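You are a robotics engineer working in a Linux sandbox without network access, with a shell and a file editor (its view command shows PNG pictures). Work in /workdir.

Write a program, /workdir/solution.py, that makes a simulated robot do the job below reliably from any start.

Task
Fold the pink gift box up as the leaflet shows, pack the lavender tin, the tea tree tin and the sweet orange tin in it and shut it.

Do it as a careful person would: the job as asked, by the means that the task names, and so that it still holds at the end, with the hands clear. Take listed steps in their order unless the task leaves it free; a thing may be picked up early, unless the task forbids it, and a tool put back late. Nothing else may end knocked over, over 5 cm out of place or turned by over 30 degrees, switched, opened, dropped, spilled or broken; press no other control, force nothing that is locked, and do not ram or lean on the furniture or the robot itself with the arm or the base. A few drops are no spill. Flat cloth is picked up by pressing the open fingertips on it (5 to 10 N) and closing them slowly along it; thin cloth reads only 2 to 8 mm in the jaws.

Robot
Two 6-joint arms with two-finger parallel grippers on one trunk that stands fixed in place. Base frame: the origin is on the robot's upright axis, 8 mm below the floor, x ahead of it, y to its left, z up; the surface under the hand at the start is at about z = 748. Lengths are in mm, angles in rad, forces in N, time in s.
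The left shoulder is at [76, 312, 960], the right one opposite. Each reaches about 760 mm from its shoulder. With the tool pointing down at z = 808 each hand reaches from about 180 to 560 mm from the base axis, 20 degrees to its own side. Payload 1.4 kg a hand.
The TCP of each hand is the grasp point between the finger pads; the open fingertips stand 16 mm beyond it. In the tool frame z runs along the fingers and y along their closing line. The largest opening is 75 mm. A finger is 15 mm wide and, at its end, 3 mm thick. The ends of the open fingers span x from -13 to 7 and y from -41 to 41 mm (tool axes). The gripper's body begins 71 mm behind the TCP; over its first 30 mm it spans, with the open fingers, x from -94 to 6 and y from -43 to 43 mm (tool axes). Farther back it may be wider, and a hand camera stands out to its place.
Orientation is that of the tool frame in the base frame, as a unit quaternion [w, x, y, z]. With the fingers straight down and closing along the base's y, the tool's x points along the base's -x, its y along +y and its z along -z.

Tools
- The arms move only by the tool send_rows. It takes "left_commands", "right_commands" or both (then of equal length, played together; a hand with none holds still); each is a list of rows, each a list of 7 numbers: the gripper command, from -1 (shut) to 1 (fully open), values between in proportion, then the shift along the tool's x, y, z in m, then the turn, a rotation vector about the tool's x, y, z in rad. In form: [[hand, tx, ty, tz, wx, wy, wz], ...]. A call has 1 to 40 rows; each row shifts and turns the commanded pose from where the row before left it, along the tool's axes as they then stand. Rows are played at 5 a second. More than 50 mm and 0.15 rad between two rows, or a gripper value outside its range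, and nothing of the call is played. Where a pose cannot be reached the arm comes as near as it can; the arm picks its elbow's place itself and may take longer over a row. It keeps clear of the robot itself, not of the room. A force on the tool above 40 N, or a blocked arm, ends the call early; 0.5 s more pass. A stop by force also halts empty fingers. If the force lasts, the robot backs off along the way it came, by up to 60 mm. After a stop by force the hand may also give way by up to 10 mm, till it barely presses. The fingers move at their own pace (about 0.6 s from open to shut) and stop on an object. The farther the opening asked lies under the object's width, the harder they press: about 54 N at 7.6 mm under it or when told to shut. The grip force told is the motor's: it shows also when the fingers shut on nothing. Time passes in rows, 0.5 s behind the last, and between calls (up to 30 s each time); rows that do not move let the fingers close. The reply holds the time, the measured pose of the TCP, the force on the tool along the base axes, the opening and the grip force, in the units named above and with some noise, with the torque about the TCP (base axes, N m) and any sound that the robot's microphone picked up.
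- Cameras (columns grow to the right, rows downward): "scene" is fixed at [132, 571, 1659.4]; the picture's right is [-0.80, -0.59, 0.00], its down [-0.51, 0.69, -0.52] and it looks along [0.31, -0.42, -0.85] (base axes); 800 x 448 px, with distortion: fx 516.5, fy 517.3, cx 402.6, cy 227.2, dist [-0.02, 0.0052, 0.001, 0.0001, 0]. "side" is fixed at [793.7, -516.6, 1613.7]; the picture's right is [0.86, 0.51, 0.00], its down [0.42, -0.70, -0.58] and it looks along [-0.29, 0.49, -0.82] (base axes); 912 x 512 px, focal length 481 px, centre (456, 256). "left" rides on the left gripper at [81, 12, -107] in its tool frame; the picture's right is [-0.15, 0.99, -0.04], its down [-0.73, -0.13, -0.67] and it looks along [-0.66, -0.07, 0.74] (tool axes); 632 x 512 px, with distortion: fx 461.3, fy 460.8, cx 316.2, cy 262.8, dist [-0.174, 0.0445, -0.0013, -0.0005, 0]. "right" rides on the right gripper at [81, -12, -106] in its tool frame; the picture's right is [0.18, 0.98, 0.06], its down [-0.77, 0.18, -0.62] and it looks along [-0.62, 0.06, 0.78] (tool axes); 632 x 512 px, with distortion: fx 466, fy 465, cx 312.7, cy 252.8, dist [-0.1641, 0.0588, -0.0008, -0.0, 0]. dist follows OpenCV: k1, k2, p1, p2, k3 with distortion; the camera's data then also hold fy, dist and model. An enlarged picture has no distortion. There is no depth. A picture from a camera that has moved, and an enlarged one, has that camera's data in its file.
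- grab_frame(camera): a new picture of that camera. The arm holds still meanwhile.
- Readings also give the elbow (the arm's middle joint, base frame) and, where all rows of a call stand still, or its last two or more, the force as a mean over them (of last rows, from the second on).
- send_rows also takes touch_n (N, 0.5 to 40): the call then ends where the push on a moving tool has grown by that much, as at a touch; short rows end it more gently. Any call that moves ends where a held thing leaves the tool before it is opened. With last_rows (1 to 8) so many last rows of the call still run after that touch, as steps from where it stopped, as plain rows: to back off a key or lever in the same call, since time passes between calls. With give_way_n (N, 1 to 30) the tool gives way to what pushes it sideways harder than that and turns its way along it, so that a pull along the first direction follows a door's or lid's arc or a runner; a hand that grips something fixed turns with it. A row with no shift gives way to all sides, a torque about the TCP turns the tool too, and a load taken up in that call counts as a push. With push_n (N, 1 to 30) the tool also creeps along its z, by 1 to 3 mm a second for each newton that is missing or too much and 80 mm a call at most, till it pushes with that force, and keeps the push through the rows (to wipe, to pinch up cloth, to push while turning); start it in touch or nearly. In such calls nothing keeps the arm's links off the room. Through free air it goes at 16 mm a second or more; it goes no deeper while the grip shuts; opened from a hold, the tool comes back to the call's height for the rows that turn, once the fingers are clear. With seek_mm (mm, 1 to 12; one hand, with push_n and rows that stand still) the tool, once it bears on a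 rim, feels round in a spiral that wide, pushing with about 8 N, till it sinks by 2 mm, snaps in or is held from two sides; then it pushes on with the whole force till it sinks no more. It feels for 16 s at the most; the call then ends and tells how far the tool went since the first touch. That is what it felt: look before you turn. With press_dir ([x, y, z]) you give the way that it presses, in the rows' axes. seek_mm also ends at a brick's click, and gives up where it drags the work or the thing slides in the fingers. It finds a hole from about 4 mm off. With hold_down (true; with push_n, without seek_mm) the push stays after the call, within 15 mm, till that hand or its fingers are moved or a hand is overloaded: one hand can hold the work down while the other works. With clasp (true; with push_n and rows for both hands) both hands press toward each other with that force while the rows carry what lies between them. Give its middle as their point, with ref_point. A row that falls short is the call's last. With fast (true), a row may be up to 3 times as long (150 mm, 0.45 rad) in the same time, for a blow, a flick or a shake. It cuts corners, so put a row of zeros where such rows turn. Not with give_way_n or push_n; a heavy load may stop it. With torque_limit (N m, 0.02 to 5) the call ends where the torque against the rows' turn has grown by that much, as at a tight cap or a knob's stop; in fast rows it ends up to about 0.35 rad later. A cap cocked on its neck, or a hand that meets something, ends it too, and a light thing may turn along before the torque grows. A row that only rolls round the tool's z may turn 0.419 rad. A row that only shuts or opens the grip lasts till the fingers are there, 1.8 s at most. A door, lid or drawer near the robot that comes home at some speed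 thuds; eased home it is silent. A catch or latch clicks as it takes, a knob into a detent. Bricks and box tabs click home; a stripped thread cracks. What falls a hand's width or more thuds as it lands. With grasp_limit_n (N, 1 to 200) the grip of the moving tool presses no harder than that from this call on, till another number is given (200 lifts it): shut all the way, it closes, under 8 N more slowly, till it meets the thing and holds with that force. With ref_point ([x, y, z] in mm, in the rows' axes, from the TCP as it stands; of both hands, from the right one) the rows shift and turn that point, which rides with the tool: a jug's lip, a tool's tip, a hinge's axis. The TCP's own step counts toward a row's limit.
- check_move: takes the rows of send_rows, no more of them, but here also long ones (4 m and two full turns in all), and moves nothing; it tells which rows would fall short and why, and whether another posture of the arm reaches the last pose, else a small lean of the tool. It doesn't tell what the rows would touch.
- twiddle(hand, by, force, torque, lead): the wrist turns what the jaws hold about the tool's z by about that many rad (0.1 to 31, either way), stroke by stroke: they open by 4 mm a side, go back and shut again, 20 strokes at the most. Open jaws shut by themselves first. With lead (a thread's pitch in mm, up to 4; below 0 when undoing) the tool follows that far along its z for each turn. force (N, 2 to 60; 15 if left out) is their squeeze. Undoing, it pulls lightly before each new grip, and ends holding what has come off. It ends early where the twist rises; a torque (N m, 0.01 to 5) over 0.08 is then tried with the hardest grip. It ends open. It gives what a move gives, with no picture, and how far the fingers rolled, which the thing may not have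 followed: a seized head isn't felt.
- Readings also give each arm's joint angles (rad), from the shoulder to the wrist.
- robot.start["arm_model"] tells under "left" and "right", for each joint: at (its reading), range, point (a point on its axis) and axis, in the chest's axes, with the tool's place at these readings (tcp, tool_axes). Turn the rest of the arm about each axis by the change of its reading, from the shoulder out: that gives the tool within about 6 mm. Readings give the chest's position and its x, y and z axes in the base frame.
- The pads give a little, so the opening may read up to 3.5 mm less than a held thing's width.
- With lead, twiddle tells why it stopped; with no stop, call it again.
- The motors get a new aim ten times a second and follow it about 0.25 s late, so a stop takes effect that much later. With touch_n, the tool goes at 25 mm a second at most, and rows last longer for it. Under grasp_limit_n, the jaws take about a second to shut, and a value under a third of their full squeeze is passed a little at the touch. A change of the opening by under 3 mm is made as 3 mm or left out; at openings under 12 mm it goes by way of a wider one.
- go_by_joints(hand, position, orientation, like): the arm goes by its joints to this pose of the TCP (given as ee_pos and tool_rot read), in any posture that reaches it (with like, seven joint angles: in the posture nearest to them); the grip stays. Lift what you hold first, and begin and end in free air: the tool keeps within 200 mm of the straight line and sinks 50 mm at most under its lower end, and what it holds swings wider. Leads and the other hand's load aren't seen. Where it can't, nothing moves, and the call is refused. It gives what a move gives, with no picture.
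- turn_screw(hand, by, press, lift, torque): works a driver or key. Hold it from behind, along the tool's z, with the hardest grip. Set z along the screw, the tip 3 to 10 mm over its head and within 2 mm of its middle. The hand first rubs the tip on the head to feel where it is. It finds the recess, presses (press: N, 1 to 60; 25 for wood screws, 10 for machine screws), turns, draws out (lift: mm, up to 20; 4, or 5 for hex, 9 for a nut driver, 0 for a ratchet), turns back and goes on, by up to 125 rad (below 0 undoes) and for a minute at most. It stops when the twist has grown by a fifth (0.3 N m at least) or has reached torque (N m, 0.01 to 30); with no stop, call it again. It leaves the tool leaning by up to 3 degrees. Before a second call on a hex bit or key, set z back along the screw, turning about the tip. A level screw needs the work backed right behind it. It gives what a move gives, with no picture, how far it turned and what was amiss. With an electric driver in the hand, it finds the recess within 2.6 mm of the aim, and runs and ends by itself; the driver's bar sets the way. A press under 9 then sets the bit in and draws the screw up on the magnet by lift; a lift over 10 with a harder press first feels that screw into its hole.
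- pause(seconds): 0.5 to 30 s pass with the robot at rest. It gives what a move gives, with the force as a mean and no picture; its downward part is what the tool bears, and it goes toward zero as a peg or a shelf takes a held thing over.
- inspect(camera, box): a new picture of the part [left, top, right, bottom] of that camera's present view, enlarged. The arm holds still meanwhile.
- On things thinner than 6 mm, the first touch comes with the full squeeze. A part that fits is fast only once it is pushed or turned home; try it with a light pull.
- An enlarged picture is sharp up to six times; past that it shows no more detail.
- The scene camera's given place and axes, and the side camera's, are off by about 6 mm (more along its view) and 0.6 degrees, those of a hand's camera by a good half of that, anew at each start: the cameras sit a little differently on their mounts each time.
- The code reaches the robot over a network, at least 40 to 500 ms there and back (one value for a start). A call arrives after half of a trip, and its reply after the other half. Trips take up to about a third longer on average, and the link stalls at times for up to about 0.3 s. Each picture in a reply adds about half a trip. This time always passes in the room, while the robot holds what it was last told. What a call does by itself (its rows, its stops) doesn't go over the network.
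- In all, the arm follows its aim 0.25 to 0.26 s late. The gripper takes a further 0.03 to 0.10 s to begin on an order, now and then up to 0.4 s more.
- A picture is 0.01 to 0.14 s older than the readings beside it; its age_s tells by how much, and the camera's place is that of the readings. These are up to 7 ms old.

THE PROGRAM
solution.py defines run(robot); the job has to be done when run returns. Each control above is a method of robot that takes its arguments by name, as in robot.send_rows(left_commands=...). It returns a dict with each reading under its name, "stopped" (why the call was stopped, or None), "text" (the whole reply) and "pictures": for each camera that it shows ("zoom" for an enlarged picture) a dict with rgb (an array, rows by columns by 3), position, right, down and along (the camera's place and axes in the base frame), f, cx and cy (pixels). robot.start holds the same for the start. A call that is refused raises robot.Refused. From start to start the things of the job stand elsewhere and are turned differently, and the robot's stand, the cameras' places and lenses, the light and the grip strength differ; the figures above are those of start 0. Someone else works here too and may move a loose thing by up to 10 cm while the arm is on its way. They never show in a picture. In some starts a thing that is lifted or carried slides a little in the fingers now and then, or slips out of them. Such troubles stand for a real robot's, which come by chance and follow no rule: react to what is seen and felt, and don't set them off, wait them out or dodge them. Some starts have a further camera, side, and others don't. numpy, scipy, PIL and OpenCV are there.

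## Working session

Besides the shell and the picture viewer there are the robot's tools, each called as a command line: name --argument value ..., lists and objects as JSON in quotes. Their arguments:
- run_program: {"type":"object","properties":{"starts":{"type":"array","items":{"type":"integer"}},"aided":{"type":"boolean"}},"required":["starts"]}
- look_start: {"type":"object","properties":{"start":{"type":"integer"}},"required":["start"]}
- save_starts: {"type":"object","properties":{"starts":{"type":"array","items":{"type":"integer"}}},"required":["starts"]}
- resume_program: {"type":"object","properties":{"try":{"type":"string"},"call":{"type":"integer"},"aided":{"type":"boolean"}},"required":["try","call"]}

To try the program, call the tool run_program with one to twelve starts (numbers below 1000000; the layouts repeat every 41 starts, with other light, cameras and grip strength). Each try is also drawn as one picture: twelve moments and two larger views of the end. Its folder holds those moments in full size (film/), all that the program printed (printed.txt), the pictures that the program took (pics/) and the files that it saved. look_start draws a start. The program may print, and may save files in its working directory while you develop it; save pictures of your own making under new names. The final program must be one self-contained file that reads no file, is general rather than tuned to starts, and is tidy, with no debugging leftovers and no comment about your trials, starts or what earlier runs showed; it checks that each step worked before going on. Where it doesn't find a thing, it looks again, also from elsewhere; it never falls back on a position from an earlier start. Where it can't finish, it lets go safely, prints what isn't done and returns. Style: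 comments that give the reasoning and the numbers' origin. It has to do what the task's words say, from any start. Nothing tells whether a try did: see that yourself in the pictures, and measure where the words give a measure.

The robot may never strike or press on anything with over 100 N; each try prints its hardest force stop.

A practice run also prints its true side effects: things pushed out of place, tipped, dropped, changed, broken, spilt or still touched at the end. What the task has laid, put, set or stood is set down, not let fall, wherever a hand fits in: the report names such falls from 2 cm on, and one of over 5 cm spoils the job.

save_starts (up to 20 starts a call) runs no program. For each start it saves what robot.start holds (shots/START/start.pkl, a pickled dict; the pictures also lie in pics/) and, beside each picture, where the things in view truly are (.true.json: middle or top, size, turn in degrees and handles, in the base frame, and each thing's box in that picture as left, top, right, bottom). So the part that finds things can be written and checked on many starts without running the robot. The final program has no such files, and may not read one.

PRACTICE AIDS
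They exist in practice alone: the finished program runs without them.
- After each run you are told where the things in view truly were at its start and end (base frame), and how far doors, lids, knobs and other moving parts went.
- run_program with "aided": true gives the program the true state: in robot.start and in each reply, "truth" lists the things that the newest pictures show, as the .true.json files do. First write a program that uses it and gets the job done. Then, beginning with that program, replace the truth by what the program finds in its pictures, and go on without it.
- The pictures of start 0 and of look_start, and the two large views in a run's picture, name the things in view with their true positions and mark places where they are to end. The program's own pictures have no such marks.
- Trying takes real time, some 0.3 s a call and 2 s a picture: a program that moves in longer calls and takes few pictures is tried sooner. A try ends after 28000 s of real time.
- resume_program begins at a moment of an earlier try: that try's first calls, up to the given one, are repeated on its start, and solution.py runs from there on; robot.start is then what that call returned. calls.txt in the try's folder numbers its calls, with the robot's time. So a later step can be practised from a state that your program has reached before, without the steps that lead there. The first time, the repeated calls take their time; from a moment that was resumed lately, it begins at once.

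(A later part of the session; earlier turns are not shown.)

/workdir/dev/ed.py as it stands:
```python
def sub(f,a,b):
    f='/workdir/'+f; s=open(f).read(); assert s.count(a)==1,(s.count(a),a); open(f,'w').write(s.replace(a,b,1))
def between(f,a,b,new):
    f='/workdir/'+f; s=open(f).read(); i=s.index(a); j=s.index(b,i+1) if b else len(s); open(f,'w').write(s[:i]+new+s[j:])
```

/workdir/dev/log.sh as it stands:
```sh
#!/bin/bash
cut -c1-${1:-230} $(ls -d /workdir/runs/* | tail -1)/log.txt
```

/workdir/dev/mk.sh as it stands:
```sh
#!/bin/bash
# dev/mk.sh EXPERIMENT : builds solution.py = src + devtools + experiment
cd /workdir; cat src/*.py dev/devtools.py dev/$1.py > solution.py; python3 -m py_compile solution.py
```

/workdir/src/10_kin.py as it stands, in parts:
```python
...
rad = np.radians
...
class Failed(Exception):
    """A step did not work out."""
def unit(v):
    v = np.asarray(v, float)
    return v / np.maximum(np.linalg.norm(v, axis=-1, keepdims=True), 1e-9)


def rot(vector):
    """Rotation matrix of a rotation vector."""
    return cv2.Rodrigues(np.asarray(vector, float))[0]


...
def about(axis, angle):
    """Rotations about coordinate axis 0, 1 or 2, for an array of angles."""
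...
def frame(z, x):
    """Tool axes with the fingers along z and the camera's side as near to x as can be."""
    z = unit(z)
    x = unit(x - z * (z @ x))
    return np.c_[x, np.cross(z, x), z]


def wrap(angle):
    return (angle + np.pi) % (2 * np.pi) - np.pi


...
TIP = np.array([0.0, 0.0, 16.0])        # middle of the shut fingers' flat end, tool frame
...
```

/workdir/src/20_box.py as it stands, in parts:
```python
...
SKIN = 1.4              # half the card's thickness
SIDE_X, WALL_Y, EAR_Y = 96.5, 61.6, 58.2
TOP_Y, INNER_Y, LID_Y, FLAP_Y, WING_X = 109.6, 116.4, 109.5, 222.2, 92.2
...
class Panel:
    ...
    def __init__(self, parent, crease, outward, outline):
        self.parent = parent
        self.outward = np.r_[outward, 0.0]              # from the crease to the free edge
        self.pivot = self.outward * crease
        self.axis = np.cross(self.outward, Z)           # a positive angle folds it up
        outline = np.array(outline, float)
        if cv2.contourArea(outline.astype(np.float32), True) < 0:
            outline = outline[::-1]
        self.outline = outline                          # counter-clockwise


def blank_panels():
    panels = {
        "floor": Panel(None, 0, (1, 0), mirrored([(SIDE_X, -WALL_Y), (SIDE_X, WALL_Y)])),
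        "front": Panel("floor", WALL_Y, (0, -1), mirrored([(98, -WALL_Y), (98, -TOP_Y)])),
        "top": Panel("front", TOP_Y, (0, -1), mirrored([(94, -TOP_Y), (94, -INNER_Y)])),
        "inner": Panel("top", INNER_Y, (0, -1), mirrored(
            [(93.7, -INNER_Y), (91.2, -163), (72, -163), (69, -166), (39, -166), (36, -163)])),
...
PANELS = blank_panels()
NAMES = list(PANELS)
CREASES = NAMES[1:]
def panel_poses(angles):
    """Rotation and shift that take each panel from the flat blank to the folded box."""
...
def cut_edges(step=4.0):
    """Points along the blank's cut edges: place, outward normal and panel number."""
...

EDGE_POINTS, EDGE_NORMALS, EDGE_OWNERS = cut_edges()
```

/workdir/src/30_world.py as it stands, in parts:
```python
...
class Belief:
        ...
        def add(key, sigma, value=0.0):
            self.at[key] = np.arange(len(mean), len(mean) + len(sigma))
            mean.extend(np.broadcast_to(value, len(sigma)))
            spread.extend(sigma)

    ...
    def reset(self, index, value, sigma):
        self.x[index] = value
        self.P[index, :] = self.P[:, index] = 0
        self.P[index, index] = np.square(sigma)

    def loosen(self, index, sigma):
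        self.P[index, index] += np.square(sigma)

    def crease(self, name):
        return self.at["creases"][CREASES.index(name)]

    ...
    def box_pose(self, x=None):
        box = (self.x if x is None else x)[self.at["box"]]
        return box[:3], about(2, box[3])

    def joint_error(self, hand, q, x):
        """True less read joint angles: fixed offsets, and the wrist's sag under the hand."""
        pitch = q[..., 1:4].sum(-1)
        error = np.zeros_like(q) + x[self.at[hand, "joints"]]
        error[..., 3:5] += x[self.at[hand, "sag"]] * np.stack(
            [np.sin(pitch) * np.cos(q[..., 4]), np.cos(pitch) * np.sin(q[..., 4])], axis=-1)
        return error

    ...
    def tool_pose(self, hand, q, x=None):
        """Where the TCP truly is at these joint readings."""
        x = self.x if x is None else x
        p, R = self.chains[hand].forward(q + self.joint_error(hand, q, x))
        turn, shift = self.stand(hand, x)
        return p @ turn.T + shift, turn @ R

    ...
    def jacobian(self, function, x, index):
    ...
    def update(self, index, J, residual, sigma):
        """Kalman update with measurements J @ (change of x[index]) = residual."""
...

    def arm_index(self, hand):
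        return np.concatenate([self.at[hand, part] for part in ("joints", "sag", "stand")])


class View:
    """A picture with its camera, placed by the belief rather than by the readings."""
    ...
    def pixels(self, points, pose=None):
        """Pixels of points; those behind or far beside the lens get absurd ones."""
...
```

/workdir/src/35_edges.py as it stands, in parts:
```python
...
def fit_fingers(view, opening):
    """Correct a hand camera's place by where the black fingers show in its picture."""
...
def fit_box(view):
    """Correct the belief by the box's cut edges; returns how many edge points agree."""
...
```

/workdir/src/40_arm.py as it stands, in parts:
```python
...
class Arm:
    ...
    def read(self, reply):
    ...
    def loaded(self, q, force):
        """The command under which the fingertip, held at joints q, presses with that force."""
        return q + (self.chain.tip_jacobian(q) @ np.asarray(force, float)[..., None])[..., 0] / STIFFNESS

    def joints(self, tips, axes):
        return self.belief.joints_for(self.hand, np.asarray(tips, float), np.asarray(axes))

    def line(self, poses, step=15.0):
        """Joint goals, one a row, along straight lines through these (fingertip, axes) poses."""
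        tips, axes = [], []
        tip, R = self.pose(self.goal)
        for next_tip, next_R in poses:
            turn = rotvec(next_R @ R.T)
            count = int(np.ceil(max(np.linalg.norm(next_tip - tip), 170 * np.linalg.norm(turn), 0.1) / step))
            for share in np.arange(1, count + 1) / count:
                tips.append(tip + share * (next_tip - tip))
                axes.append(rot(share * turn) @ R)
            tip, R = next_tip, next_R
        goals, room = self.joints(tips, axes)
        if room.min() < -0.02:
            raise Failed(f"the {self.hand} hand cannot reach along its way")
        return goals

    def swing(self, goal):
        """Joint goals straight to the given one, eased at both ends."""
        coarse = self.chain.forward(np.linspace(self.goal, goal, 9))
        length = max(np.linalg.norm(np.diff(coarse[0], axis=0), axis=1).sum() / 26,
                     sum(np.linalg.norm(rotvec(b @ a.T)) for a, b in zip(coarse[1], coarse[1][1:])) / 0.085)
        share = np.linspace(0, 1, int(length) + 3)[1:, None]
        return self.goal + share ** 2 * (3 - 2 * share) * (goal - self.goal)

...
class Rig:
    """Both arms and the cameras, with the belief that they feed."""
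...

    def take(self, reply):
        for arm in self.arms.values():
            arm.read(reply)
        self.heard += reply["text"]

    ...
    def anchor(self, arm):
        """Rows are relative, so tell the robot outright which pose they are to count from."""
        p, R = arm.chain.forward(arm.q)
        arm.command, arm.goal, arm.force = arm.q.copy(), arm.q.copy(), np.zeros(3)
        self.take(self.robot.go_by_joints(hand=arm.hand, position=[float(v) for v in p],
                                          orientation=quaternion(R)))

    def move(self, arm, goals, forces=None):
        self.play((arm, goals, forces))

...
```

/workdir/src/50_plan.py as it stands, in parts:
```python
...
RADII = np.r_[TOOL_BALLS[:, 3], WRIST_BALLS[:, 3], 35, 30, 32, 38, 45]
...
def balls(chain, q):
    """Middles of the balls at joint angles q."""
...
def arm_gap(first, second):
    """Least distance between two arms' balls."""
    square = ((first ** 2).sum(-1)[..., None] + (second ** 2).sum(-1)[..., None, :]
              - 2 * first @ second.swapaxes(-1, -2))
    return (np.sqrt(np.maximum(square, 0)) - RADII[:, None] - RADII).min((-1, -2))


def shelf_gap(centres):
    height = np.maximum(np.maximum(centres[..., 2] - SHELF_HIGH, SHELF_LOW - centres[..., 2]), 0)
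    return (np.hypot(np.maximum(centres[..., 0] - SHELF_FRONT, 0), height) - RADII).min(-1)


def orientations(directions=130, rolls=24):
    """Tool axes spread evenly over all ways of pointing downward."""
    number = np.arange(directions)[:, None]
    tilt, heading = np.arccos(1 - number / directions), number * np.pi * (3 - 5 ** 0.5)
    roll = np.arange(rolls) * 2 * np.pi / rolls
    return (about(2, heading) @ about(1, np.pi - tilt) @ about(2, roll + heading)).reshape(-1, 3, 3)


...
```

```bash
cd /workdir && python3 - <<'E'
exec(open('dev/ed.py').read())
sub('src/20_box.py','''EDGE_POINTS, EDGE_NORMALS, EDGE_OWNERS = cut_edges()''','''EDGE_POINTS, EDGE_NORMALS, EDGE_OWNERS = cut_edges()''')
sub('src/20_box.py','''        self.outline = outline                          # counter-clockwise
''','''        self.outline = outline                          # counter-clockwise
        rim = [a + share * (b - a) for a, b in zip(outline, np.roll(outline, -1, axis=0))
               for share in np.arange(0, 1, 7 / np.linalg.norm(b - a))]
        low, high = outline.min(0), outline.max(0)
        face = [(x, y) for x in np.arange(low[0], high[0], 16) for y in np.arange(low[1], high[1], 16)
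                if cv2.pointPolygonTest(outline.astype(np.float32), (x, y), True) > 5]
        self.points = np.c_[rim + face, np.zeros(len(rim + face))]      # for keeping hands clear
        self.moment = CREASE_MOMENT * np.ptp(outline @ self.axis[:2])
''')
sub('src/20_box.py','''SIDE_X, WALL_Y, EAR_Y = 96.5''','''CREASE_MOMENT = 1.5     # N mm that each mm of a crease resists with, from pushing on the card
SIDE_X, WALL_Y, EAR_Y = 96.5''')
sub('src/30_world.py','''    def joint_error(self''','''    def table(self):
        return self.x[self.at["box"][2]] - SKIN

    def panel_pose(self, name, angles=None):
        """From the flat blank to the base frame, with some creases at other angles if given."""
        origin, turn = self.box_pose()
        R, t = panel_poses({**self.angles(), **(angles or {})})[name]
        return turn @ R, turn @ t + origin

    def on_panel(self, name, points, angles=None):
        R, t = self.panel_pose(name, angles)
        return np.asarray(points, float) @ R.T + t

    def card(self, names=NAMES, angles=None):
        return np.concatenate([self.on_panel(name, PANELS[name].points, angles) for name in names])

    def joint_error(self''')
between('src/50_plan.py','def orientations(',None,'''def hand_gap(points, tips, axes, opening=0.0):
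    """Least distance from the points to the hand, for each pose of its fingertip."""
    local = (points - tips[..., None, :]).astype(np.float32) @ axes.astype(np.float32)
    x, y, back = local[..., 0], np.abs(local[..., 1]), -local[..., 2]
    thickness = np.clip(0.415 * back - 3.5, 3.1 + 0.175 * back, 24)
    finger = np.max([-back, back - 90, x - 7, -0.83 * (x + 7 + 0.68 * back),
                     opening / 2 - y - 50 * (opening == 0), 0.95 * (y - opening / 2 - thickness)], axis=0)
    body = np.max([72 - back, back - 215, x - 7, -94 - x, y - 43], axis=0)
    camera = np.sqrt((x - 86) ** 2 + y ** 2 + (back - 128) ** 2) - 26
    return np.minimum(np.minimum(finger, body), camera).min(-1)


def standing(axes):
    """Height of the fingertip's middle when its lowest corner touches a level face."""
    return 7 * np.abs(axes[..., 2, 0]) + 3.1 * np.abs(axes[..., 2, 1])


def leeway(arm, tips, axes, forces=np.zeros(3)):
    """Room (mm) that poses leave to the joints' limits, the shelf and the table; and their balls.

    The robot checks the commanded pose, which a pressing arm lags well behind, so both count.
    """
    q, room = arm.joints(tips, axes)
    command = arm.loaded(q, forces)
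    chain = arm.chain
    room = np.minimum(room, np.minimum(command - chain.low + [0, 0, 0.1, 0, 0, 0], chain.high - command).min(-1))
    centres = balls(chain, np.stack([q, command], axis=-2))
    above = (centres[..., 0, 3:, 2] - RADII[3:]).min(-1) - arm.belief.table()
    return np.min([250 * room - 8, shelf_gap(centres).min(-1) - 6, above - 8], axis=0), centres


def orientations(directions=70, rolls=12):
    """Tool axes spread evenly over the ways of pointing down, leaning by up to 65 degrees."""
    number = np.arange(directions)[:, None]
    tilt, heading = np.arccos(1 - 0.58 * number / directions), number * np.pi * (3 - 5 ** 0.5)
    roll = np.arange(rolls) * 2 * np.pi / rolls
    return (about(2, heading) @ about(1, np.pi - tilt) @ about(2, roll + heading)).reshape(-1, 3, 3)


ORIENTATIONS = orientations()
HOVER = 115.0           # fingertips travel this high over the table


def hover(arm, tip, axes):
    """A place in free air over the tip, drawn in towards the arm as far as its reach needs."""
    inward = unit((arm.chain.base - tip) * [1, 1, 0])
    top = max(arm.belief.table() + HOVER, arm.belief.card()[:, 2].max() + 30, tip[2] + 20)
    shifts = np.array([0, 15, -15, 30, -30, 45, 60, 80])
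    places = np.r_[tip[:2], top] + shifts[:, None] * inward
    return places[np.argmax(np.minimum(leeway(arm, places, axes)[0], 25) - 0.1 * np.abs(shifts))]


def swing_gap(rig, arm, first, last):
    """Least room on a swing from one set of joint angles to another."""
    q = np.linspace(first, last, 14)
    p, axes = rig.belief.tool_pose(arm.hand, q)
    tips, centres, other = p + axes @ TIP, balls(arm.chain, q), rig.other(arm)
    others = balls(other.chain, np.array([other.goal, other.command]))
    return min(arm_gap(centres[:, None], others).min(), shelf_gap(centres).min(),
               hand_gap(rig.belief.card(), tips, axes, arm.grip).min(),
               tips[:, 2].min() - rig.belief.table() - 70)


def swing_to(rig, arm, goal):
    """Take a hand from free air to these joint angles, by a detour where the way is tight."""
    middle = (arm.goal + goal) / 2
    routes = [[goal], [middle - [0, 0.25, 0, 0, 0, 0], goal], [(middle + arm.rest()) / 2, goal],
              [arm.rest(), goal]]
    gaps = [min(swing_gap(rig, arm, a, b) for a, b in zip([arm.goal] + route, route)) for route in routes]
    for stop in routes[np.argmax(np.minimum(gaps, 25) - np.arange(len(routes)))]:
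        rig.move(arm, arm.swing(stop), np.zeros(3))


def rise(rig, arm):
    """Lift a hand straight off the work and on into free air."""
    tip, axes = arm.pose(arm.goal)
    top = hover(arm, tip, axes)
    if top[2] > tip[2] + 21:
        halfway = tip + (top - tip) * [0.25, 0.25, 0.5]
        rig.move(arm, arm.line([(halfway, axes), (top, axes)]), np.zeros(3))


def come_over(rig, arm, tip, axes, opening=0.0):
    rise(rig, arm)
    arm.grip = opening
    swing_to(rig, arm, arm.joints(hover(arm, tip, axes), axes)[0])


def sink(rig, arm, tip, axes):
    """Lower a hand that hovers over the tip, slowing down at the end."""
    top = arm.pose(arm.goal)[0]
    way = [tip + (top - tip) * [0.25, 0.25, 0.5], tip + 5 * Z, tip]
    rig.move(arm, arm.line([(place, axes) for place in way]), np.zeros(3))


def park(rig, arm):
    rise(rig, arm)
    if np.abs(arm.goal - arm.rest()).max() > 0.1:
        swing_to(rig, arm, arm.rest())


def land(rig, arm, spot, axes):
    """Set the shut fingers down on a level face. Returns False if there is nothing to stand on."""
    tip = spot + standing(axes) * Z
    goals = arm.line([(tip, axes)], 3.5)
    rig.move(arm, np.r_[goals, goals[-1:]], np.r_[np.zeros((len(goals), 3)), [-2.5 * Z]])
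    for force in (5, 8):
        height = arm.pose()[0][2]
        rig.move(arm, [arm.goal], -force * Z)
        if height - arm.pose()[0][2] < 1.2:     # in free air, each newton lowers it by 2 mm
            rig.belief.touched(arm.hand, arm.q, tip[2] - rig.belief.table() - 0.15 * force)
            arm.goal = arm.q.copy()
            return True
    return False


def plan_hold(arm, spots, prices, others, card, force):
    """Best spot and axes to press the box down from, clear of the other arm's balls and the card."""
    tips = spots[:, None] + standing(ORIENTATIONS)[:, None] * Z
    spot, turn = np.nonzero(arm.joints(tips, ORIENTATIONS)[1] > 0.08)
    if len(spot) == 0:
        return -np.inf, None, None
    tips, axes = tips[spot, turn], ORIENTATIONS[turn]
    room, centres = leeway(arm, tips, axes, -force * Z)
    for other in others.reshape(-1, len(RADII), 3):
        room = np.minimum(room, arm_gap(centres, other).min(-1) - 12)
    price = prices[spot] + 12 * (1 + axes[:, 2, 2])     # an upright hand presses more truly
    best = np.argsort(price - worth(room))[:400]
    room = np.minimum(room[best], 2 * hand_gap(card, tips[best], axes[best]) - 10) if len(card) else room[best]
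    score = worth(room) - price[best]
    best = best[score.argmax()]
    return score.max(), spots[spot[best]], axes[best]


def worth(room):
    """Room counts fully up to 15 mm and hardly beyond 40; a lack of it counts tenfold."""
    return np.interp(room, [-1000, 0, 15, 40], [-10000, 0, 15, 22])


def hold(rig, arm, spot, axes, force):
    """Press the box onto the table with the shut fingers."""
    origin, turn = rig.belief.box_pose()
    spot = (spot - origin) @ turn
    come_over(rig, arm, rig.belief.on_panel("floor", spot), axes)
    glance(rig, arm)
    spot = rig.belief.on_panel("floor", spot)
    sink(rig, arm, spot + 14 * Z, axes)
    if not land(rig, arm, spot, axes):
        raise Failed("the box was not under the holding hand")
    rig.move(arm, [arm.goal] * 3, np.outer([0.5, 0.75, 1], -force * Z))
    rig.belief.nudged(2.0)


def let_go(rig, arm):
    """Take the push off a hand, so that it does not spring, and lift it."""
    rig.move(arm, [arm.goal] * 3, np.outer([0.6, 0.25, 0], arm.force))
    rise(rig, arm)
''')
sub('src/30_world.py','''    def arm_index(self, hand):''','''    def nudged(self, distance):
        """The box may have been shifted by about this much, and turned to match."""
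        self.loosen(self.at["box"], [distance, distance, 0, distance / 130])

    def touched(self, hand, q, height):
        """At these joint readings the fingertip was felt to be that high over the table."""
        def above(x):
            p, R = self.tool_pose(hand, q, x)
            return (p + R @ TIP)[2:] - x[self.at["box"][2]] + SKIN

        index = np.r_[self.arm_index(hand), self.at["box"]]
        self.update(index, self.jacobian(above, self.x, index), height - above(self.x), 1.2)

    def arm_index(self, hand):''')
sub('src/40_arm.py','''    def line(self, poses''','''    def rest(self):
        """Joint angles that fold the arm away to its own side, with the hand high up."""
        return np.array([0.35 * np.sign(self.chain.base[1]), 0.0, 1.75, 1.25, 0.0, 0.0])

    def line(self, poses''')
sub('src/40_arm.py','''    def take(self, reply):''','''    def other(self, arm):
        return self.left if arm is self.right else self.right

    def take(self, reply):''')
E
cat > src/45_look.py <<'E'


def glance(rig, arm):
    """Look at the box from where the hand is; returns how many edge points agree."""
    return fit_box(rig.view(arm.hand))
E
cat > src/60_fold.py <<'E'


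# ---------------------------------------------------------------------------
# Folding a panel up from the table
#
# No finger fits under flat card. So the shut fingers stand on the table, push against the
# panel's cut edge and rock onto one corner: the other corner carries the edge up by 5 mm, and
# the fingertip then reaches below it. From there the finger follows the edge round its crease.
# ---------------------------------------------------------------------------

HOLD = 24.0             # N; the table's friction (0.45) then bears the folding pushes
ROCK = rad(25)
LEAN = rad(8)           # the fingers taper by 10 degrees, so this sets their flank nearly upright


def carried(name):
    """The panel and all that hang on it."""
    return [name] + [child for other in CREASES if PANELS[other].parent == name
                     for child in carried(other)]


class Fold:
    """One way to pry up a panel's edge and push it through a series of crease angles.

    `along` is the place on the edge, `side` the way along it that the hand rocks, and `roll`
    says whether the camera faces that way too. `steps` holds (crease angles, the force that
    the panel resists with, how far in from its edge the fingertip aims, the hand's lean).
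    """

    def __init__(self, belief, name, steps, along, side, roll):
        self.belief, self.name, self.steps = belief, name, steps
        panel = PANELS[name]
        self.out, self.axis, self.side = panel.outward, panel.axis, side * panel.axis
        outline = panel.outline
        edge = max(np.interp(along, *zip(*sorted([(a @ self.axis[:2], a @ self.out[:2]),
                                                  (b @ self.axis[:2], b @ self.out[:2])])), 0, 0)
                   for a, b in zip(outline, np.roll(outline, -1, axis=0)))
        self.edge = edge * self.out + along * self.axis - SKIN * Z
        self.upright = frame(-Z, roll * self.side)
        self.corner = (7 * self.side - 3.1 * self.out) @ self.upright     # the one that stays down
        self.miss = np.zeros(3)         # where the edge was felt, less where it was expected

    def pose(self, corner, rock, twist=0.0, lean=LEAN):
        """Fingertip and tool axes that put the low corner at this place of the base frame."""
        axes = (self.belief.box_pose()[1] @ rot(np.cross(self.side, self.out) * twist)
                @ rot(np.cross(Z, self.side) * rock) @ rot(-self.axis * LEAN) @ self.upright)
        axes = rot(self.belief.box_pose()[1] @ self.axis * (LEAN - lean)) @ axes
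        return corner + self.miss - axes @ self.corner, axes

    def foot(self, gap=0.0):
        return self.belief.on_panel("floor", self.edge + gap * self.out)

    def arc(self):
        """Fingertips, tool axes and forces, one for each step."""
        tips, axes, forces = [], [], []
        inward = -self.belief.box_pose()[1] @ self.out
        for angles, load, inset, lean in self.steps:
            R, t = self.belief.panel_pose(self.name, angles)
            slope = np.arctan2(R[:, 2] @ inward, R[2, 2]) % (2 * np.pi) if load else 0.0
            # While the panel is shallow, its edge hangs on the finger's flank by friction.
            hanging = np.interp(slope, rad([0, 6, 60, 90]), [0, 1, 1, 0])
            inset *= np.interp(slope, rad([60, 90]), [0, 1])
            corner = R @ (self.edge - inset * self.out) + t - 5 * hanging * (
                np.cos(lean - LEAN) * Z - np.sin(lean - LEAN) * inward)
            tip, tool = self.pose(corner, ROCK, 0.0, lean)
            rising = min(rad(19) + lean - LEAN, np.pi / 2 - slope)
            push = load / np.sin(max(slope, rad(14)) + rising)
            tips.append(tip)
            axes.append(tool)
            forces.append(push * (np.cos(rising) * inward + np.sin(rising) * Z))
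        return np.array(tips), np.array(axes), np.array(forces)


def plan_fold(rig, name, steps, places, spots):
    """Choose the folding hand, its way, and the other hand's hold."""
    belief = rig.belief
    moving = [panel for crease in steps[0][0] for panel in carried(crease)]
    still = belief.card([other for other in NAMES if other not in moving])
    still = still[still[:, 2] > belief.table() + 6]
    swept = np.concatenate([still] + [belief.card(moving, step[0])[::2] for step in steps[::-6]])
    ways = []
    for arm in rig.arms.values():
        for along in places:
            for side in (1, -1):
                for roll in (1, -1):
                    fold = Fold(belief, name, steps, along, side, roll)
                    tips, axes, forces = (part[::-4] for part in fold.arc())
                    for gap, rock in ((10, 0.0), (0, ROCK)):
                        tip, tool = fold.pose(fold.foot(gap), rock)
                        tips, axes, forces = np.r_[tips, [tip]], np.r_[axes, [tool]], np.r_[forces, [-6 * Z]]
                    room, centres = leeway(arm, tips, axes, forces)
                    if len(still):
                        room = np.minimum(room, 2 * hand_gap(still, tips, axes) - 10)
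                    ways.append((worth(room.min()), arm, fold, centres))
    ways.sort(key=lambda way: -way[0])
    best = -np.inf, None
    for score, arm, fold, centres in ways[:6]:
        if score > -30:
            # A hold beside the line of the push lets the box turn; one near the far end, tip up.
            prices = 0.1 * np.abs((spots - fold.edge) @ fold.axis)
            held, spot, axes = plan_hold(rig.other(arm), belief.on_panel("floor", spots), prices,
                                         centres[::2], swept, HOLD)
            if score + held > best[0]:
                best = score + held, (arm, fold, spot, axes)
    return best


def pry(rig, arm, fold, push):
    """Get the fingertip below the panel's edge."""
    inward = -rig.belief.box_pose()[1] @ fold.out
    fold.miss = np.zeros(3)
    tip, axes = fold.pose(fold.foot(9), rad(-3), rad(5))
    sink(rig, arm, tip + 12 * Z, axes)
    if not land(rig, arm, np.r_[tip[:2], rig.belief.table()], axes):
        raise Failed("no table")
    fold.miss = (arm.pose()[0] - fold.pose(fold.foot(9), rad(-3), rad(5))[0]) * Z
    tip, axes = fold.pose(fold.foot(), rad(-3), rad(5))
    goals = arm.line([(tip, axes)], 2.5)
    shove(rig, arm, goals, -1.5 * Z + 2 * inward)
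    shove(rig, arm, [arm.goal] * 3, -2 * Z + np.outer([0.6, 0.8, 1], push * inward))
    fold.miss += arm.pose()[0] - tip
    goals = arm.line([fold.pose(fold.foot() + 0.9 * Z, rock, twist) for rock, twist in
                      ((0.0, rad(5)), (ROCK / 2, rad(6)), (ROCK, rad(7)), (ROCK, 0.0))], 9)
    shove(rig, arm, goals, -1.5 * Z + push * inward)


def shove(rig, arm, goals, forces):
    """Move a pushing hand, while the holding one pushes back with half its level force."""
    holder = rig.other(arm)
    forces = np.broadcast_to(forces, (len(goals), 3))
    if holder.force[2] < 0:
        back = holder.force * Z - forces * [0.5, 0.5, 0]
        rig.play((arm, goals, forces), (holder, [holder.goal] * len(goals), back))
    else:
        rig.move(arm, goals, forces)


def lift_edge(rig, arm, fold, count):
    """Pry the edge up and follow it through the first steps, trying harder if it slips off."""
    inward = -rig.belief.box_pose()[1] @ fold.out
    for push in (7, 8, 9, 7, 10):
        come_over(rig, arm, *fold.pose(fold.foot(9), rad(-3), rad(5)))
        glance(rig, arm)
        pry(rig, arm, fold, push)
        tips, axes, forces = (part[:count] for part in fold.arc())
        level = np.maximum(push * np.linspace(1, 0.4, count) - forces @ inward, 0)
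        shove(rig, arm, arm.joints(tips, axes)[0], forces + np.outer(level, inward))
        if (arm.pose()[0] - tips[-1]) @ inward < 14:      # with nothing to push on, it runs ahead
            return
        let_go(rig, arm)
        rig.belief.nudged(3.0)
    raise Failed(f"the edge of the {fold.name} keeps slipping off the finger")


def flat_steps(name):
    panel = PANELS[name]
    depth = np.ptp(panel.outline @ panel.outward[:2])
    steps = []
    for angle in np.r_[9:30:3, 30:177:6]:
        inset = np.interp(angle, [90, 130], [6, 12])
        load = panel.moment / (depth - inset * (angle > 75)) * np.interp(angle, [155, 174], [1, 1.7])
        steps.append(({name: rad(angle)}, load, inset, LEAN))
    return steps


def break_crease(rig, name, places, spots):
    """Fold a panel right over and press it flat: only then does it spring back to upright."""
    score, plan = plan_fold(rig, name, flat_steps(name), places, spots)
    if plan is None:
        raise Failed(f"no hand reaches the {name}")
    arm, fold, spot, axes = plan
    holder = rig.other(arm)
    park(rig, arm)
    hold(rig, holder, spot, axes, HOLD)
    lift_edge(rig, arm, fold, 9)
    tips, axes, forces = (part[9:] for part in fold.arc())
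    goals = arm.joints(tips, axes)[0]
    shove(rig, arm, goals, forces)
    # Let it rise slowly: a panel that snaps back overshoots and loses part of its fold.
    back = slice(-2, -18, -1)
    shove(rig, arm, goals[back], forces[back] * np.clip(np.linspace(0.6, -0.25, 16), 0, 1)[:, None])
    rig.belief.reset(rig.belief.crease(name), rad(97), rad(8))
    rise(rig, arm)
    let_go(rig, holder)
    rig.belief.nudged(3.0)


def grid(xs, ys):
    """Spots on the inner face of the flat blank."""
    return np.array([[x, y, SKIN] for x in xs for y in ys], float)
E
cat > dev/devtools.py <<'E'


# ---- dev only ----
import pickle, time, traceback, sys
from PIL import Image
np.set_printoptions(precision=1,suppress=True,linewidth=220)
_out=open('log.txt','w')
def P(*a): print(*a,file=_out,flush=True)
TRUTH={}; VIEWS=[]; USE_TRUTH=True; QUIET={'swing_to','rise','sink','park'}
SHORT={'right side':'side+','left side':'side-','right front ear':'front ear+','left front ear':'front ear-','right back ear':'back ear+','left back ear':'back ear-','front wall':'front','wall top':'top','inner wall':'inner','back wall':'back','lid':'lid','lid flap':'flap','right lid wing':'wing+','left lid wing':'wing-'}
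class Spy:
    def __init__(s,robot):
        s._r=robot; s.start=robot.start; s.Refused=robot.Refused; s.n=0; s.t=0; s.fresh=set(); s.note(robot.start)
    def note(s,r):
        if 'truth' in r: s.fresh=set()
        for t in r.get('truth',[]):
            k=SHORT.get(t['name'][14:],t['name']); TRUTH[k]=t; s.fresh.add(k)
        s.t=r.get('time_s',s.t)
    def __getattr__(s,k):
        def f(**kw):
            s.n+=1; r=getattr(s._r,k)(**kw); s.note(r)
            if k in('send_rows','go_by_joints','pause'):
                ex=[l for l in r['text'].split('\n') if not l.startswith(('left_','right_','chest','time','right joints','left joints','stops so far'))]
                if ex: P('   !!',s.n,ex)
            return r
        return f
def true_box(fresh=None):
    b=TRUTH['pink gift box']; c=np.array(b['centre'],float); yaw=rad(b['yaw'])
    ks=[k for k in CREASES if k in TRUTH and (fresh is None or k in fresh) and k in('side+','side-','front','back','lid','flap','inner','top')]
    if len(ks)>2 and not b.get('tilt'):
        ps=panel_poses(tangles()); A=np.array([np.zeros(3)]+[ps[k][0]@PANELS[k].pivot+ps[k][1] for k in ks])@[1,1j,0]; B=np.array([c]+[TRUTH[k]['pivot'] for k in ks])@[1,1j,0]
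        y=np.angle(np.sum((B-B.mean())*np.conj(A-A.mean()))); yaw+=np.clip(wrap(y-yaw),-.009,.009); m=B.mean()-A.mean()*np.exp(1j*yaw); c[:2]+=np.clip([m.real-c[0],m.imag-c[1]],-.5,.5)
    return np.r_[c,yaw]
def tangles(): return {k:rad(TRUTH[k]['now']) for k in CREASES if k in TRUTH}
def short(k): return k.replace('front ear','fe').replace('back ear','be').replace('side','s').replace('wing','w')
_last={}
def tstate(rig,full=False):
    if 'pink gift box' not in TRUTH: return ''
    b=TRUTH['pink gift box']; fr=rig.robot.fresh
    now={'box':f"{[int(v) for v in b['centre']]},{b['yaw']%360:.0f},t{b.get('tilt')}",**{short(k):f"{TRUTH[k]['now']+0:.0f}".replace('-0','0') for k in CREASES if k in TRUTH}}
    out=' '.join(f'{k}={v}' for k,v in now.items() if (v!='0' if full else _last.get(k,'0')!=v)); _last.update(now); return out
def inbox(rig,p):
    o,R=rig.belief.box_pose(); return (p-o)@R
def S(rig,name): P(f'{rig.robot.n} {rig.robot.t:.0f}s ==',name,tstate(rig,True))
def fmt(v): return ','.join(f'{a:.0f}' if abs(a)>9.9 else f'{a:.1f}' for a in v)
_play=Rig.play
def play(rig,*moves):
    f=sys._getframe(1)
    while f.f_code.co_name in('move','shove'): f=f.f_back
    try: _play(rig,*moves)
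    finally:
        a=moves[0][0]; ts=tstate(rig); B=rig.belief.box_pose()[1]
        if ts or f.f_code.co_name not in QUIET: P(rig.robot.n,f.f_code.co_name,a.hand[0],fmt(inbox(rig,a.pose()[0])),'err',fmt((a.pose()[0]-a.pose(a.goal)[0])@B),'F',fmt(a.force@B),*(['open',a.opening] if a.opening>1 else []),ts)
Rig.play=play
_view=Rig.view
def view(rig,camera):
    v=_view(rig,camera); d=dict(vars(v)); d.pop('belief'); d.pop('smooth')
    VIEWS.append(dict(view=d,n=rig.robot.n,x=rig.belief.x.copy(),P=rig.belief.P.copy(),truth=dict(TRUTH),fresh=set(rig.robot.fresh),q={h:a.q for h,a in rig.arms.items()},opening={h:a.opening for h,a in rig.arms.items()},tbox=true_box(rig.robot.fresh) if 'pink gift box' in TRUTH else None))
    return v
Rig.view=view
def sync(rig):
    b=rig.belief; tb=true_box(rig.robot.fresh); i=b.at['box'][[0,1,3]]; b.reset(i,tb[[0,1,3]],[.4,.4,.003])
    for k,a in tangles().items(): b.reset(b.crease(k),a,0)
def snap(rig,name,cam='side',at=(0,0,20),w=170):
    v=View(rig.belief,cam,PICS[cam]); o,R=rig.belief.box_pose(); c=o+R@np.array(at,float); u=v.pixels(c); w=w*v.focal[0]/np.linalg.norm(c-v.position)
    r=rig.robot.inspect(camera=cam,box=[int(u[0]-w),int(u[1]-w*.56),int(u[0]+w),int(u[1]+w*.56)])
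    Image.fromarray(r['pictures']['zoom']['rgb']).save(f's{rig.robot.n:04d}_{name}.png')
def draw(view,name):
    I=view.rgb.copy()
    for u,w in zip(*getattr(view,'matched',([],[]))): cv2.circle(I,(int(u[0]),int(u[1])),1,(0,255,0) if w>.4 else (0,0,255),-1)
    Image.fromarray(I).save(name+'.png')
def tipsnap(rig,arm,name,w=60):
    pos,ax=arm.mount; pic=PICS[arm.hand]; c=(TIP-pos)@ax; u=c[:2]/c[2]*pic['f']+[pic['cx'],pic['cy']]
    r=rig.robot.inspect(camera=arm.hand,box=[int(u[0]-w),int(u[1]-w*.8),int(u[0]+w),int(u[1]+w*.8)])
    Image.fromarray(r['pictures']['zoom']['rgb']).save(f't{rig.robot.n:04d}_{name}.png')
def checkpoint(rig,name):
    r=rig.robot; rig.take(r.pause(seconds=.5)); rig.robot=None
    state=dict(belief={k:v for k,v in vars(rig.belief).items() if k!='chains'},arms={h:{k:v for k,v in vars(a).items() if k not in('belief','chain')} for h,a in rig.arms.items()},start=START,truth=TRUTH,n=r.n,rig={k:v for k,v in vars(rig).items() if k not in('robot','belief','arms','left','right')})
    rig.robot=r; pickle.dump(state,open(f'cp_{name}.pkl','wb')); P('CHECKPOINT',name,r.n)
RESUME=None
def run(robot):
    global PICS,START
    spy=Spy(robot)
    if RESUME:
        st=pickle.load(open(RESUME,'rb')); spy.start=st['start']; TRUTH.update({**st['truth'],**TRUTH}); spy.n=st['n']
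    START=spy.start; PICS=START['pictures']; rig=Rig(spy)
    if RESUME:
        vars(rig.belief).update(st['belief']); vars(rig).update(st['rig'])
        for h,a in rig.arms.items(): vars(a).update(st['arms'][h])
    try: experiment(rig)
    except Exception: P(traceback.format_exc()[-900:])
    S(rig,'end'); pickle.dump((START,VIEWS),open('views.pkl','wb'))
def calibrate(rig):
    b=rig.belief; b.reset(b.at['box'],true_box(),[.4,.4,.4,.003])
    for arm in(rig.left,rig.right):
        rig.anchor(arm); fit_fingers(View(b,arm.hand,PICS[arm.hand],arm),arm.opening)
    park(rig,rig.left)
    for arm in(rig.right,rig.left):
        o,R=b.box_pose()
        for at,tilt,aside,roll,h in(((0,60),.2,0,0,170),((0,0),.4,.4,1.3,120),((0,0),.9,0,0,130),((0,0),.4,-.4,-1.3,120)):
            c=o+R@np.r_[at,0]; u=unit((c-arm.chain.base)*[1,1,0])
            for extra in np.arange(0,.8,.1):
                Rm=rot(u*aside)@frame(-Z*np.cos(tilt+extra)+u*np.sin(tilt+extra),-u)@about(2,roll); d=Rm@[-.3,0,.95]
                d[2]=min(d[2],-.6); tip=c+d*h/d[2]
                if leeway(arm,tip,Rm)[0]>10: break
            else: P('skip'); continue
            try: swing_to(rig,arm,arm.joints(tip,Rm)[0])
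            except Failed as e: P(e); continue
            v=rig.view(arm.hand); P(arm.hand,int(fit_box(v)),len(v.matched[1]))
        P(np.degrees(b.x[b.at[arm.hand,'joints']]),b.x[b.at[arm.hand,'stand']]*[1,1,1,57,57,57],b.x[b.at[arm.hand,'camera']][:3])
        arm.grip=0; park(rig,arm)
_glance=glance
def glance(rig,arm):
    if not USE_TRUTH: return _glance(rig,arm)
    v=rig.view(arm.hand); sync(rig); p=arm.pose()[0]; n=fit_box(v); P('  glance',arm.hand,int(n),fmt(arm.pose()[0]-p)); return n
_plan_fold=plan_fold
def plan_fold(rig,name,*a):
    t=time.time(); r=_plan_fold(rig,name,*a)
    if r[1]: arm,f,spot,ax=r[1]; B=rig.belief.box_pose()[1]; P(f'PLAN {name} {r[0]:.0f} {arm.hand} edge',fmt(f.edge),'side',f.side,'cam',f.upright[:,0],'hold',fmt(inbox(rig,spot)),ax[:,2]@B,ax[:,0]@B,f'{time.time()-t:.1f}s')
    return r
E
cat > dev/e10.py <<'E'
def experiment(rig):
    calibrate(rig); checkpoint(rig,'cal')
    for name in('side-','side+'):
        break_crease(rig,name,(-35,0,35),grid((-70,-45,-20,0,20,45,70),(-50,-20,10,40))); S(rig,name); sync(rig); snap(rig,name)
    checkpoint(rig,'sides')
E
dev/mk.sh e10
```

```text
(no output)
```

run_program --starts '[3]' --aided true

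```text
start 3: the program ran to its end; ended at 64 s after 42 calls; force stops 0; side effects: gift box is still touched; picture: runs/033_start3/film.png
truly, at the start (base frame, mm): pink gift box middle [377.0, -166.0, 751.0], turned 171.0 degrees; lavender tin middle [368.0, 188.0, 763.0], turned 4.0 degrees; pink gift box inside top [376.0, -168.0, 752.0], turned 171.0 degrees; tea tree tin middle [371.0, 263.0, 763.0], turned -170.0 degrees; sweet orange tin middle [359.0, 119.0, 763.0], turned 153.0 degrees; tin tray middle [370.0, 193.0, 755.0], turned -16.0 degrees; pink gift box right side middle [258.0, -147.0, 751.0], turned to 0.0 degrees (shut 90.0, open 0.0); pink gift box right front ear middle [272.0, -61.0, 751.0], turned to -0.0 degrees (shut 90.0, open 0.0); pink gift box front wall middle [390.0, -81.0, 751.0], turned to -0.0 degrees (shut 90.0, open 0.0); pink gift box wall top middle [395.0, -54.0, 751.0], turned to -0.0 degrees (shut 90.0, open 0.0); pink gift box inner wall middle [399.0, -28.0, 751.0], turned to -0.0 degrees (shut 90.0, open 0.0); pink gift box right back ear middle [244.0, -231.0, 751.0], turned to 0.0 degrees (shut 90.0, open 0.0); pink gift box back wall middle [363.0, -251.0, 751.0], turned to -0.0 degrees (shut 90.0, open 0.0); pink gift box left side middle [496.0, -185.0, 751.0], turned to 0.0 degrees (shut 90.0, open 0.0); pink gift box left front ear middle [510.0, -99.0, 751.0], turned to -0.0 degrees (shut 90.0, open 0.0); pink gift box right lid wing middle [241.0, -315.0, 751.0], turned to 0.0 degrees (shut 90.0, open 0.0)
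truly, at the end (base frame, mm): pink gift box middle [376.0, -165.0, 751.0], turned 171.0 degrees; lavender tin middle [368.0, 188.0, 763.0], turned 4.0 degrees; pink gift box inside top [376.0, -167.0, 753.0], turned 171.0 degrees; tea tree tin middle [371.0, 263.0, 763.0], turned -170.0 degrees; sweet orange tin middle [359.0, 119.0, 763.0], turned 153.0 degrees; pink gift box right front ear middle [271.0, -60.0, 751.0], turned to 0.0 degrees (shut 90.0, open 0.0); pink gift box right side middle [257.0, -146.0, 751.0], turned to 0.0 degrees (shut 90.0, open 0.0); pink gift box front wall middle [390.0, -81.0, 751.0], turned to 0.0 degrees (shut 90.0, open 0.0); pink gift box wall top middle [394.0, -54.0, 751.0], turned to -0.0 degrees (shut 90.0, open 0.0); pink gift box inner wall middle [398.0, -27.0, 751.0], turned to -0.0 degrees (shut 90.0, open 0.0); pink gift box right back ear middle [244.0, -230.0, 751.0], turned to 0.0 degrees (shut 90.0, open 0.0); pink gift box back wall middle [362.0, -250.0, 751.0], turned to -0.0 degrees (shut 90.0, open 0.0); pink gift box left front ear middle [509.0, -98.0, 751.0], turned to 0.0 degrees (shut 90.0, open 0.0); pink gift box left side middle [495.0, -185.0, 751.0], turned to -0.0 degrees (shut 90.0, open 0.0); pink gift box right lid wing middle [241.0, -315.0, 751.0], turned to 0.0 degrees (shut 90.0, open 0.0); pink gift box lid middle [350.0, -330.0, 751.0], turned to 0.0 degrees (shut 90.0, open 0.0)
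truly, parts that move: pink gift box right side turns from 90 (shut) to 0 (open) degrees: 0 at the start, 0 to 0 on the way, 0 at the end; pink gift box right front ear turns from 90 (shut) to 0 (open) degrees: -0 at the start, -0 to -0 on the way, 0 at the end; pink gift box front wall turns from 90 (shut) to 0 (open) degrees: -0 at the start, -0 to -0 on the way, 0 at the end; pink gift box wall top turns from 90 (shut) to 0 (open) degrees: -0 at the start, -0 to -0 on the way, -0 at the end; pink gift box inner wall turns from 90 (shut) to 0 (open) degrees: -0 at the start, -0 to -0 on the way, -0 at the end; pink gift box right back ear turns from 90 (shut) to 0 (open) degrees: 0 at the start, 0 to 0 on the way, 0 at the end; pink gift box back wall turns from 90 (shut) to 0 (open) degrees: -0 at the start, -0 to -0 on the way, -0 at the end; pink gift box left side turns from 90 (shut) to 0 (open) degrees: 0 at the start, 0 to 0 on the way, -0 at the end
```

```bash
cd /workdir && dev/log.sh 200
```

```text
4 swing_to l 155,-538,228 err -2.3,0.8,-0.1 F 0.0,0.0,0.0 open 74.9 box=[377, -166, 751],171,t0
right 204 320
right 147 283
skip
right 172 260
[ 0.3  0.3  0.2 -0.8  0.4  1.7] [-1.3 -2.   2.2 -0.3 -0.4  0.1] [2.5 1.4 0.1]
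left 220 307
left 214 315
skip
left 165 257
[-0.5  0.4 -0.1  1.  -3.6 -0.6] [ 3.4 -3.3  1.1  0.6 -0.5  0. ] [-0.4 -1.7  1.6]
CHECKPOINT cal 31
PLAN side- 38 right edge -145,-35,-1.4 side [ 0.  1. -0.] cam [ 0. -1.  0.] hold 70,-50,1.4 [-0.2  0.3 -0.9] [ 0.1 -0.9 -0.4] 2.2s
  glance left 195 -0.1,-0.1,0.2
38 land l 71,-51,3.2 err 0.7,-0.5,-1.2 F 0.0,0.0,-2.5 
40 land l 71,-51,1.5 err 1.4,-0.9,-2.9 F 0.0,0.0,-5.0 box=[376, -166, 751],171,t0
42 land l 71,-52,0.0 err 1.5,-1.5,-4.4 F 0.0,0.0,-8.0 box=[376, -165, 751],171,t0
Traceback (most recent call last):
  File "solution.py", line 1188, in run
    try: experiment(rig)
         ~~~~~~~~~~^^^^^
  File "solution.py", line 1222, in experiment
    break_crease(rig,name,(-35,0,35),grid((-70,-45,-20,0,20,45,70),(-50,-20,10,40))); S(rig,name); sync(rig); snap(rig,name)
    ~~~~~~~~~~~~^^^^^^^^^^^^^^^^^^^^^^^^^^^^^^^^^^^^^^^^^^^^^^^^^^^^^^^^^^^^^^^^^^^^
  File "solution.py", line 1082, in break_crease
    hold(rig, holder, spot, axes, HOLD)
    ~~~~^^^^^^^^^^^^^^^^^^^^^^^^^^^^^^^
  File "solution.py", line 900, in hold
    raise Failed("the box was not under the holding hand")
<run_path>.Failed: the box was not under the holding hand

42 64s == end box=[376, -165, 751],171,t0
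```

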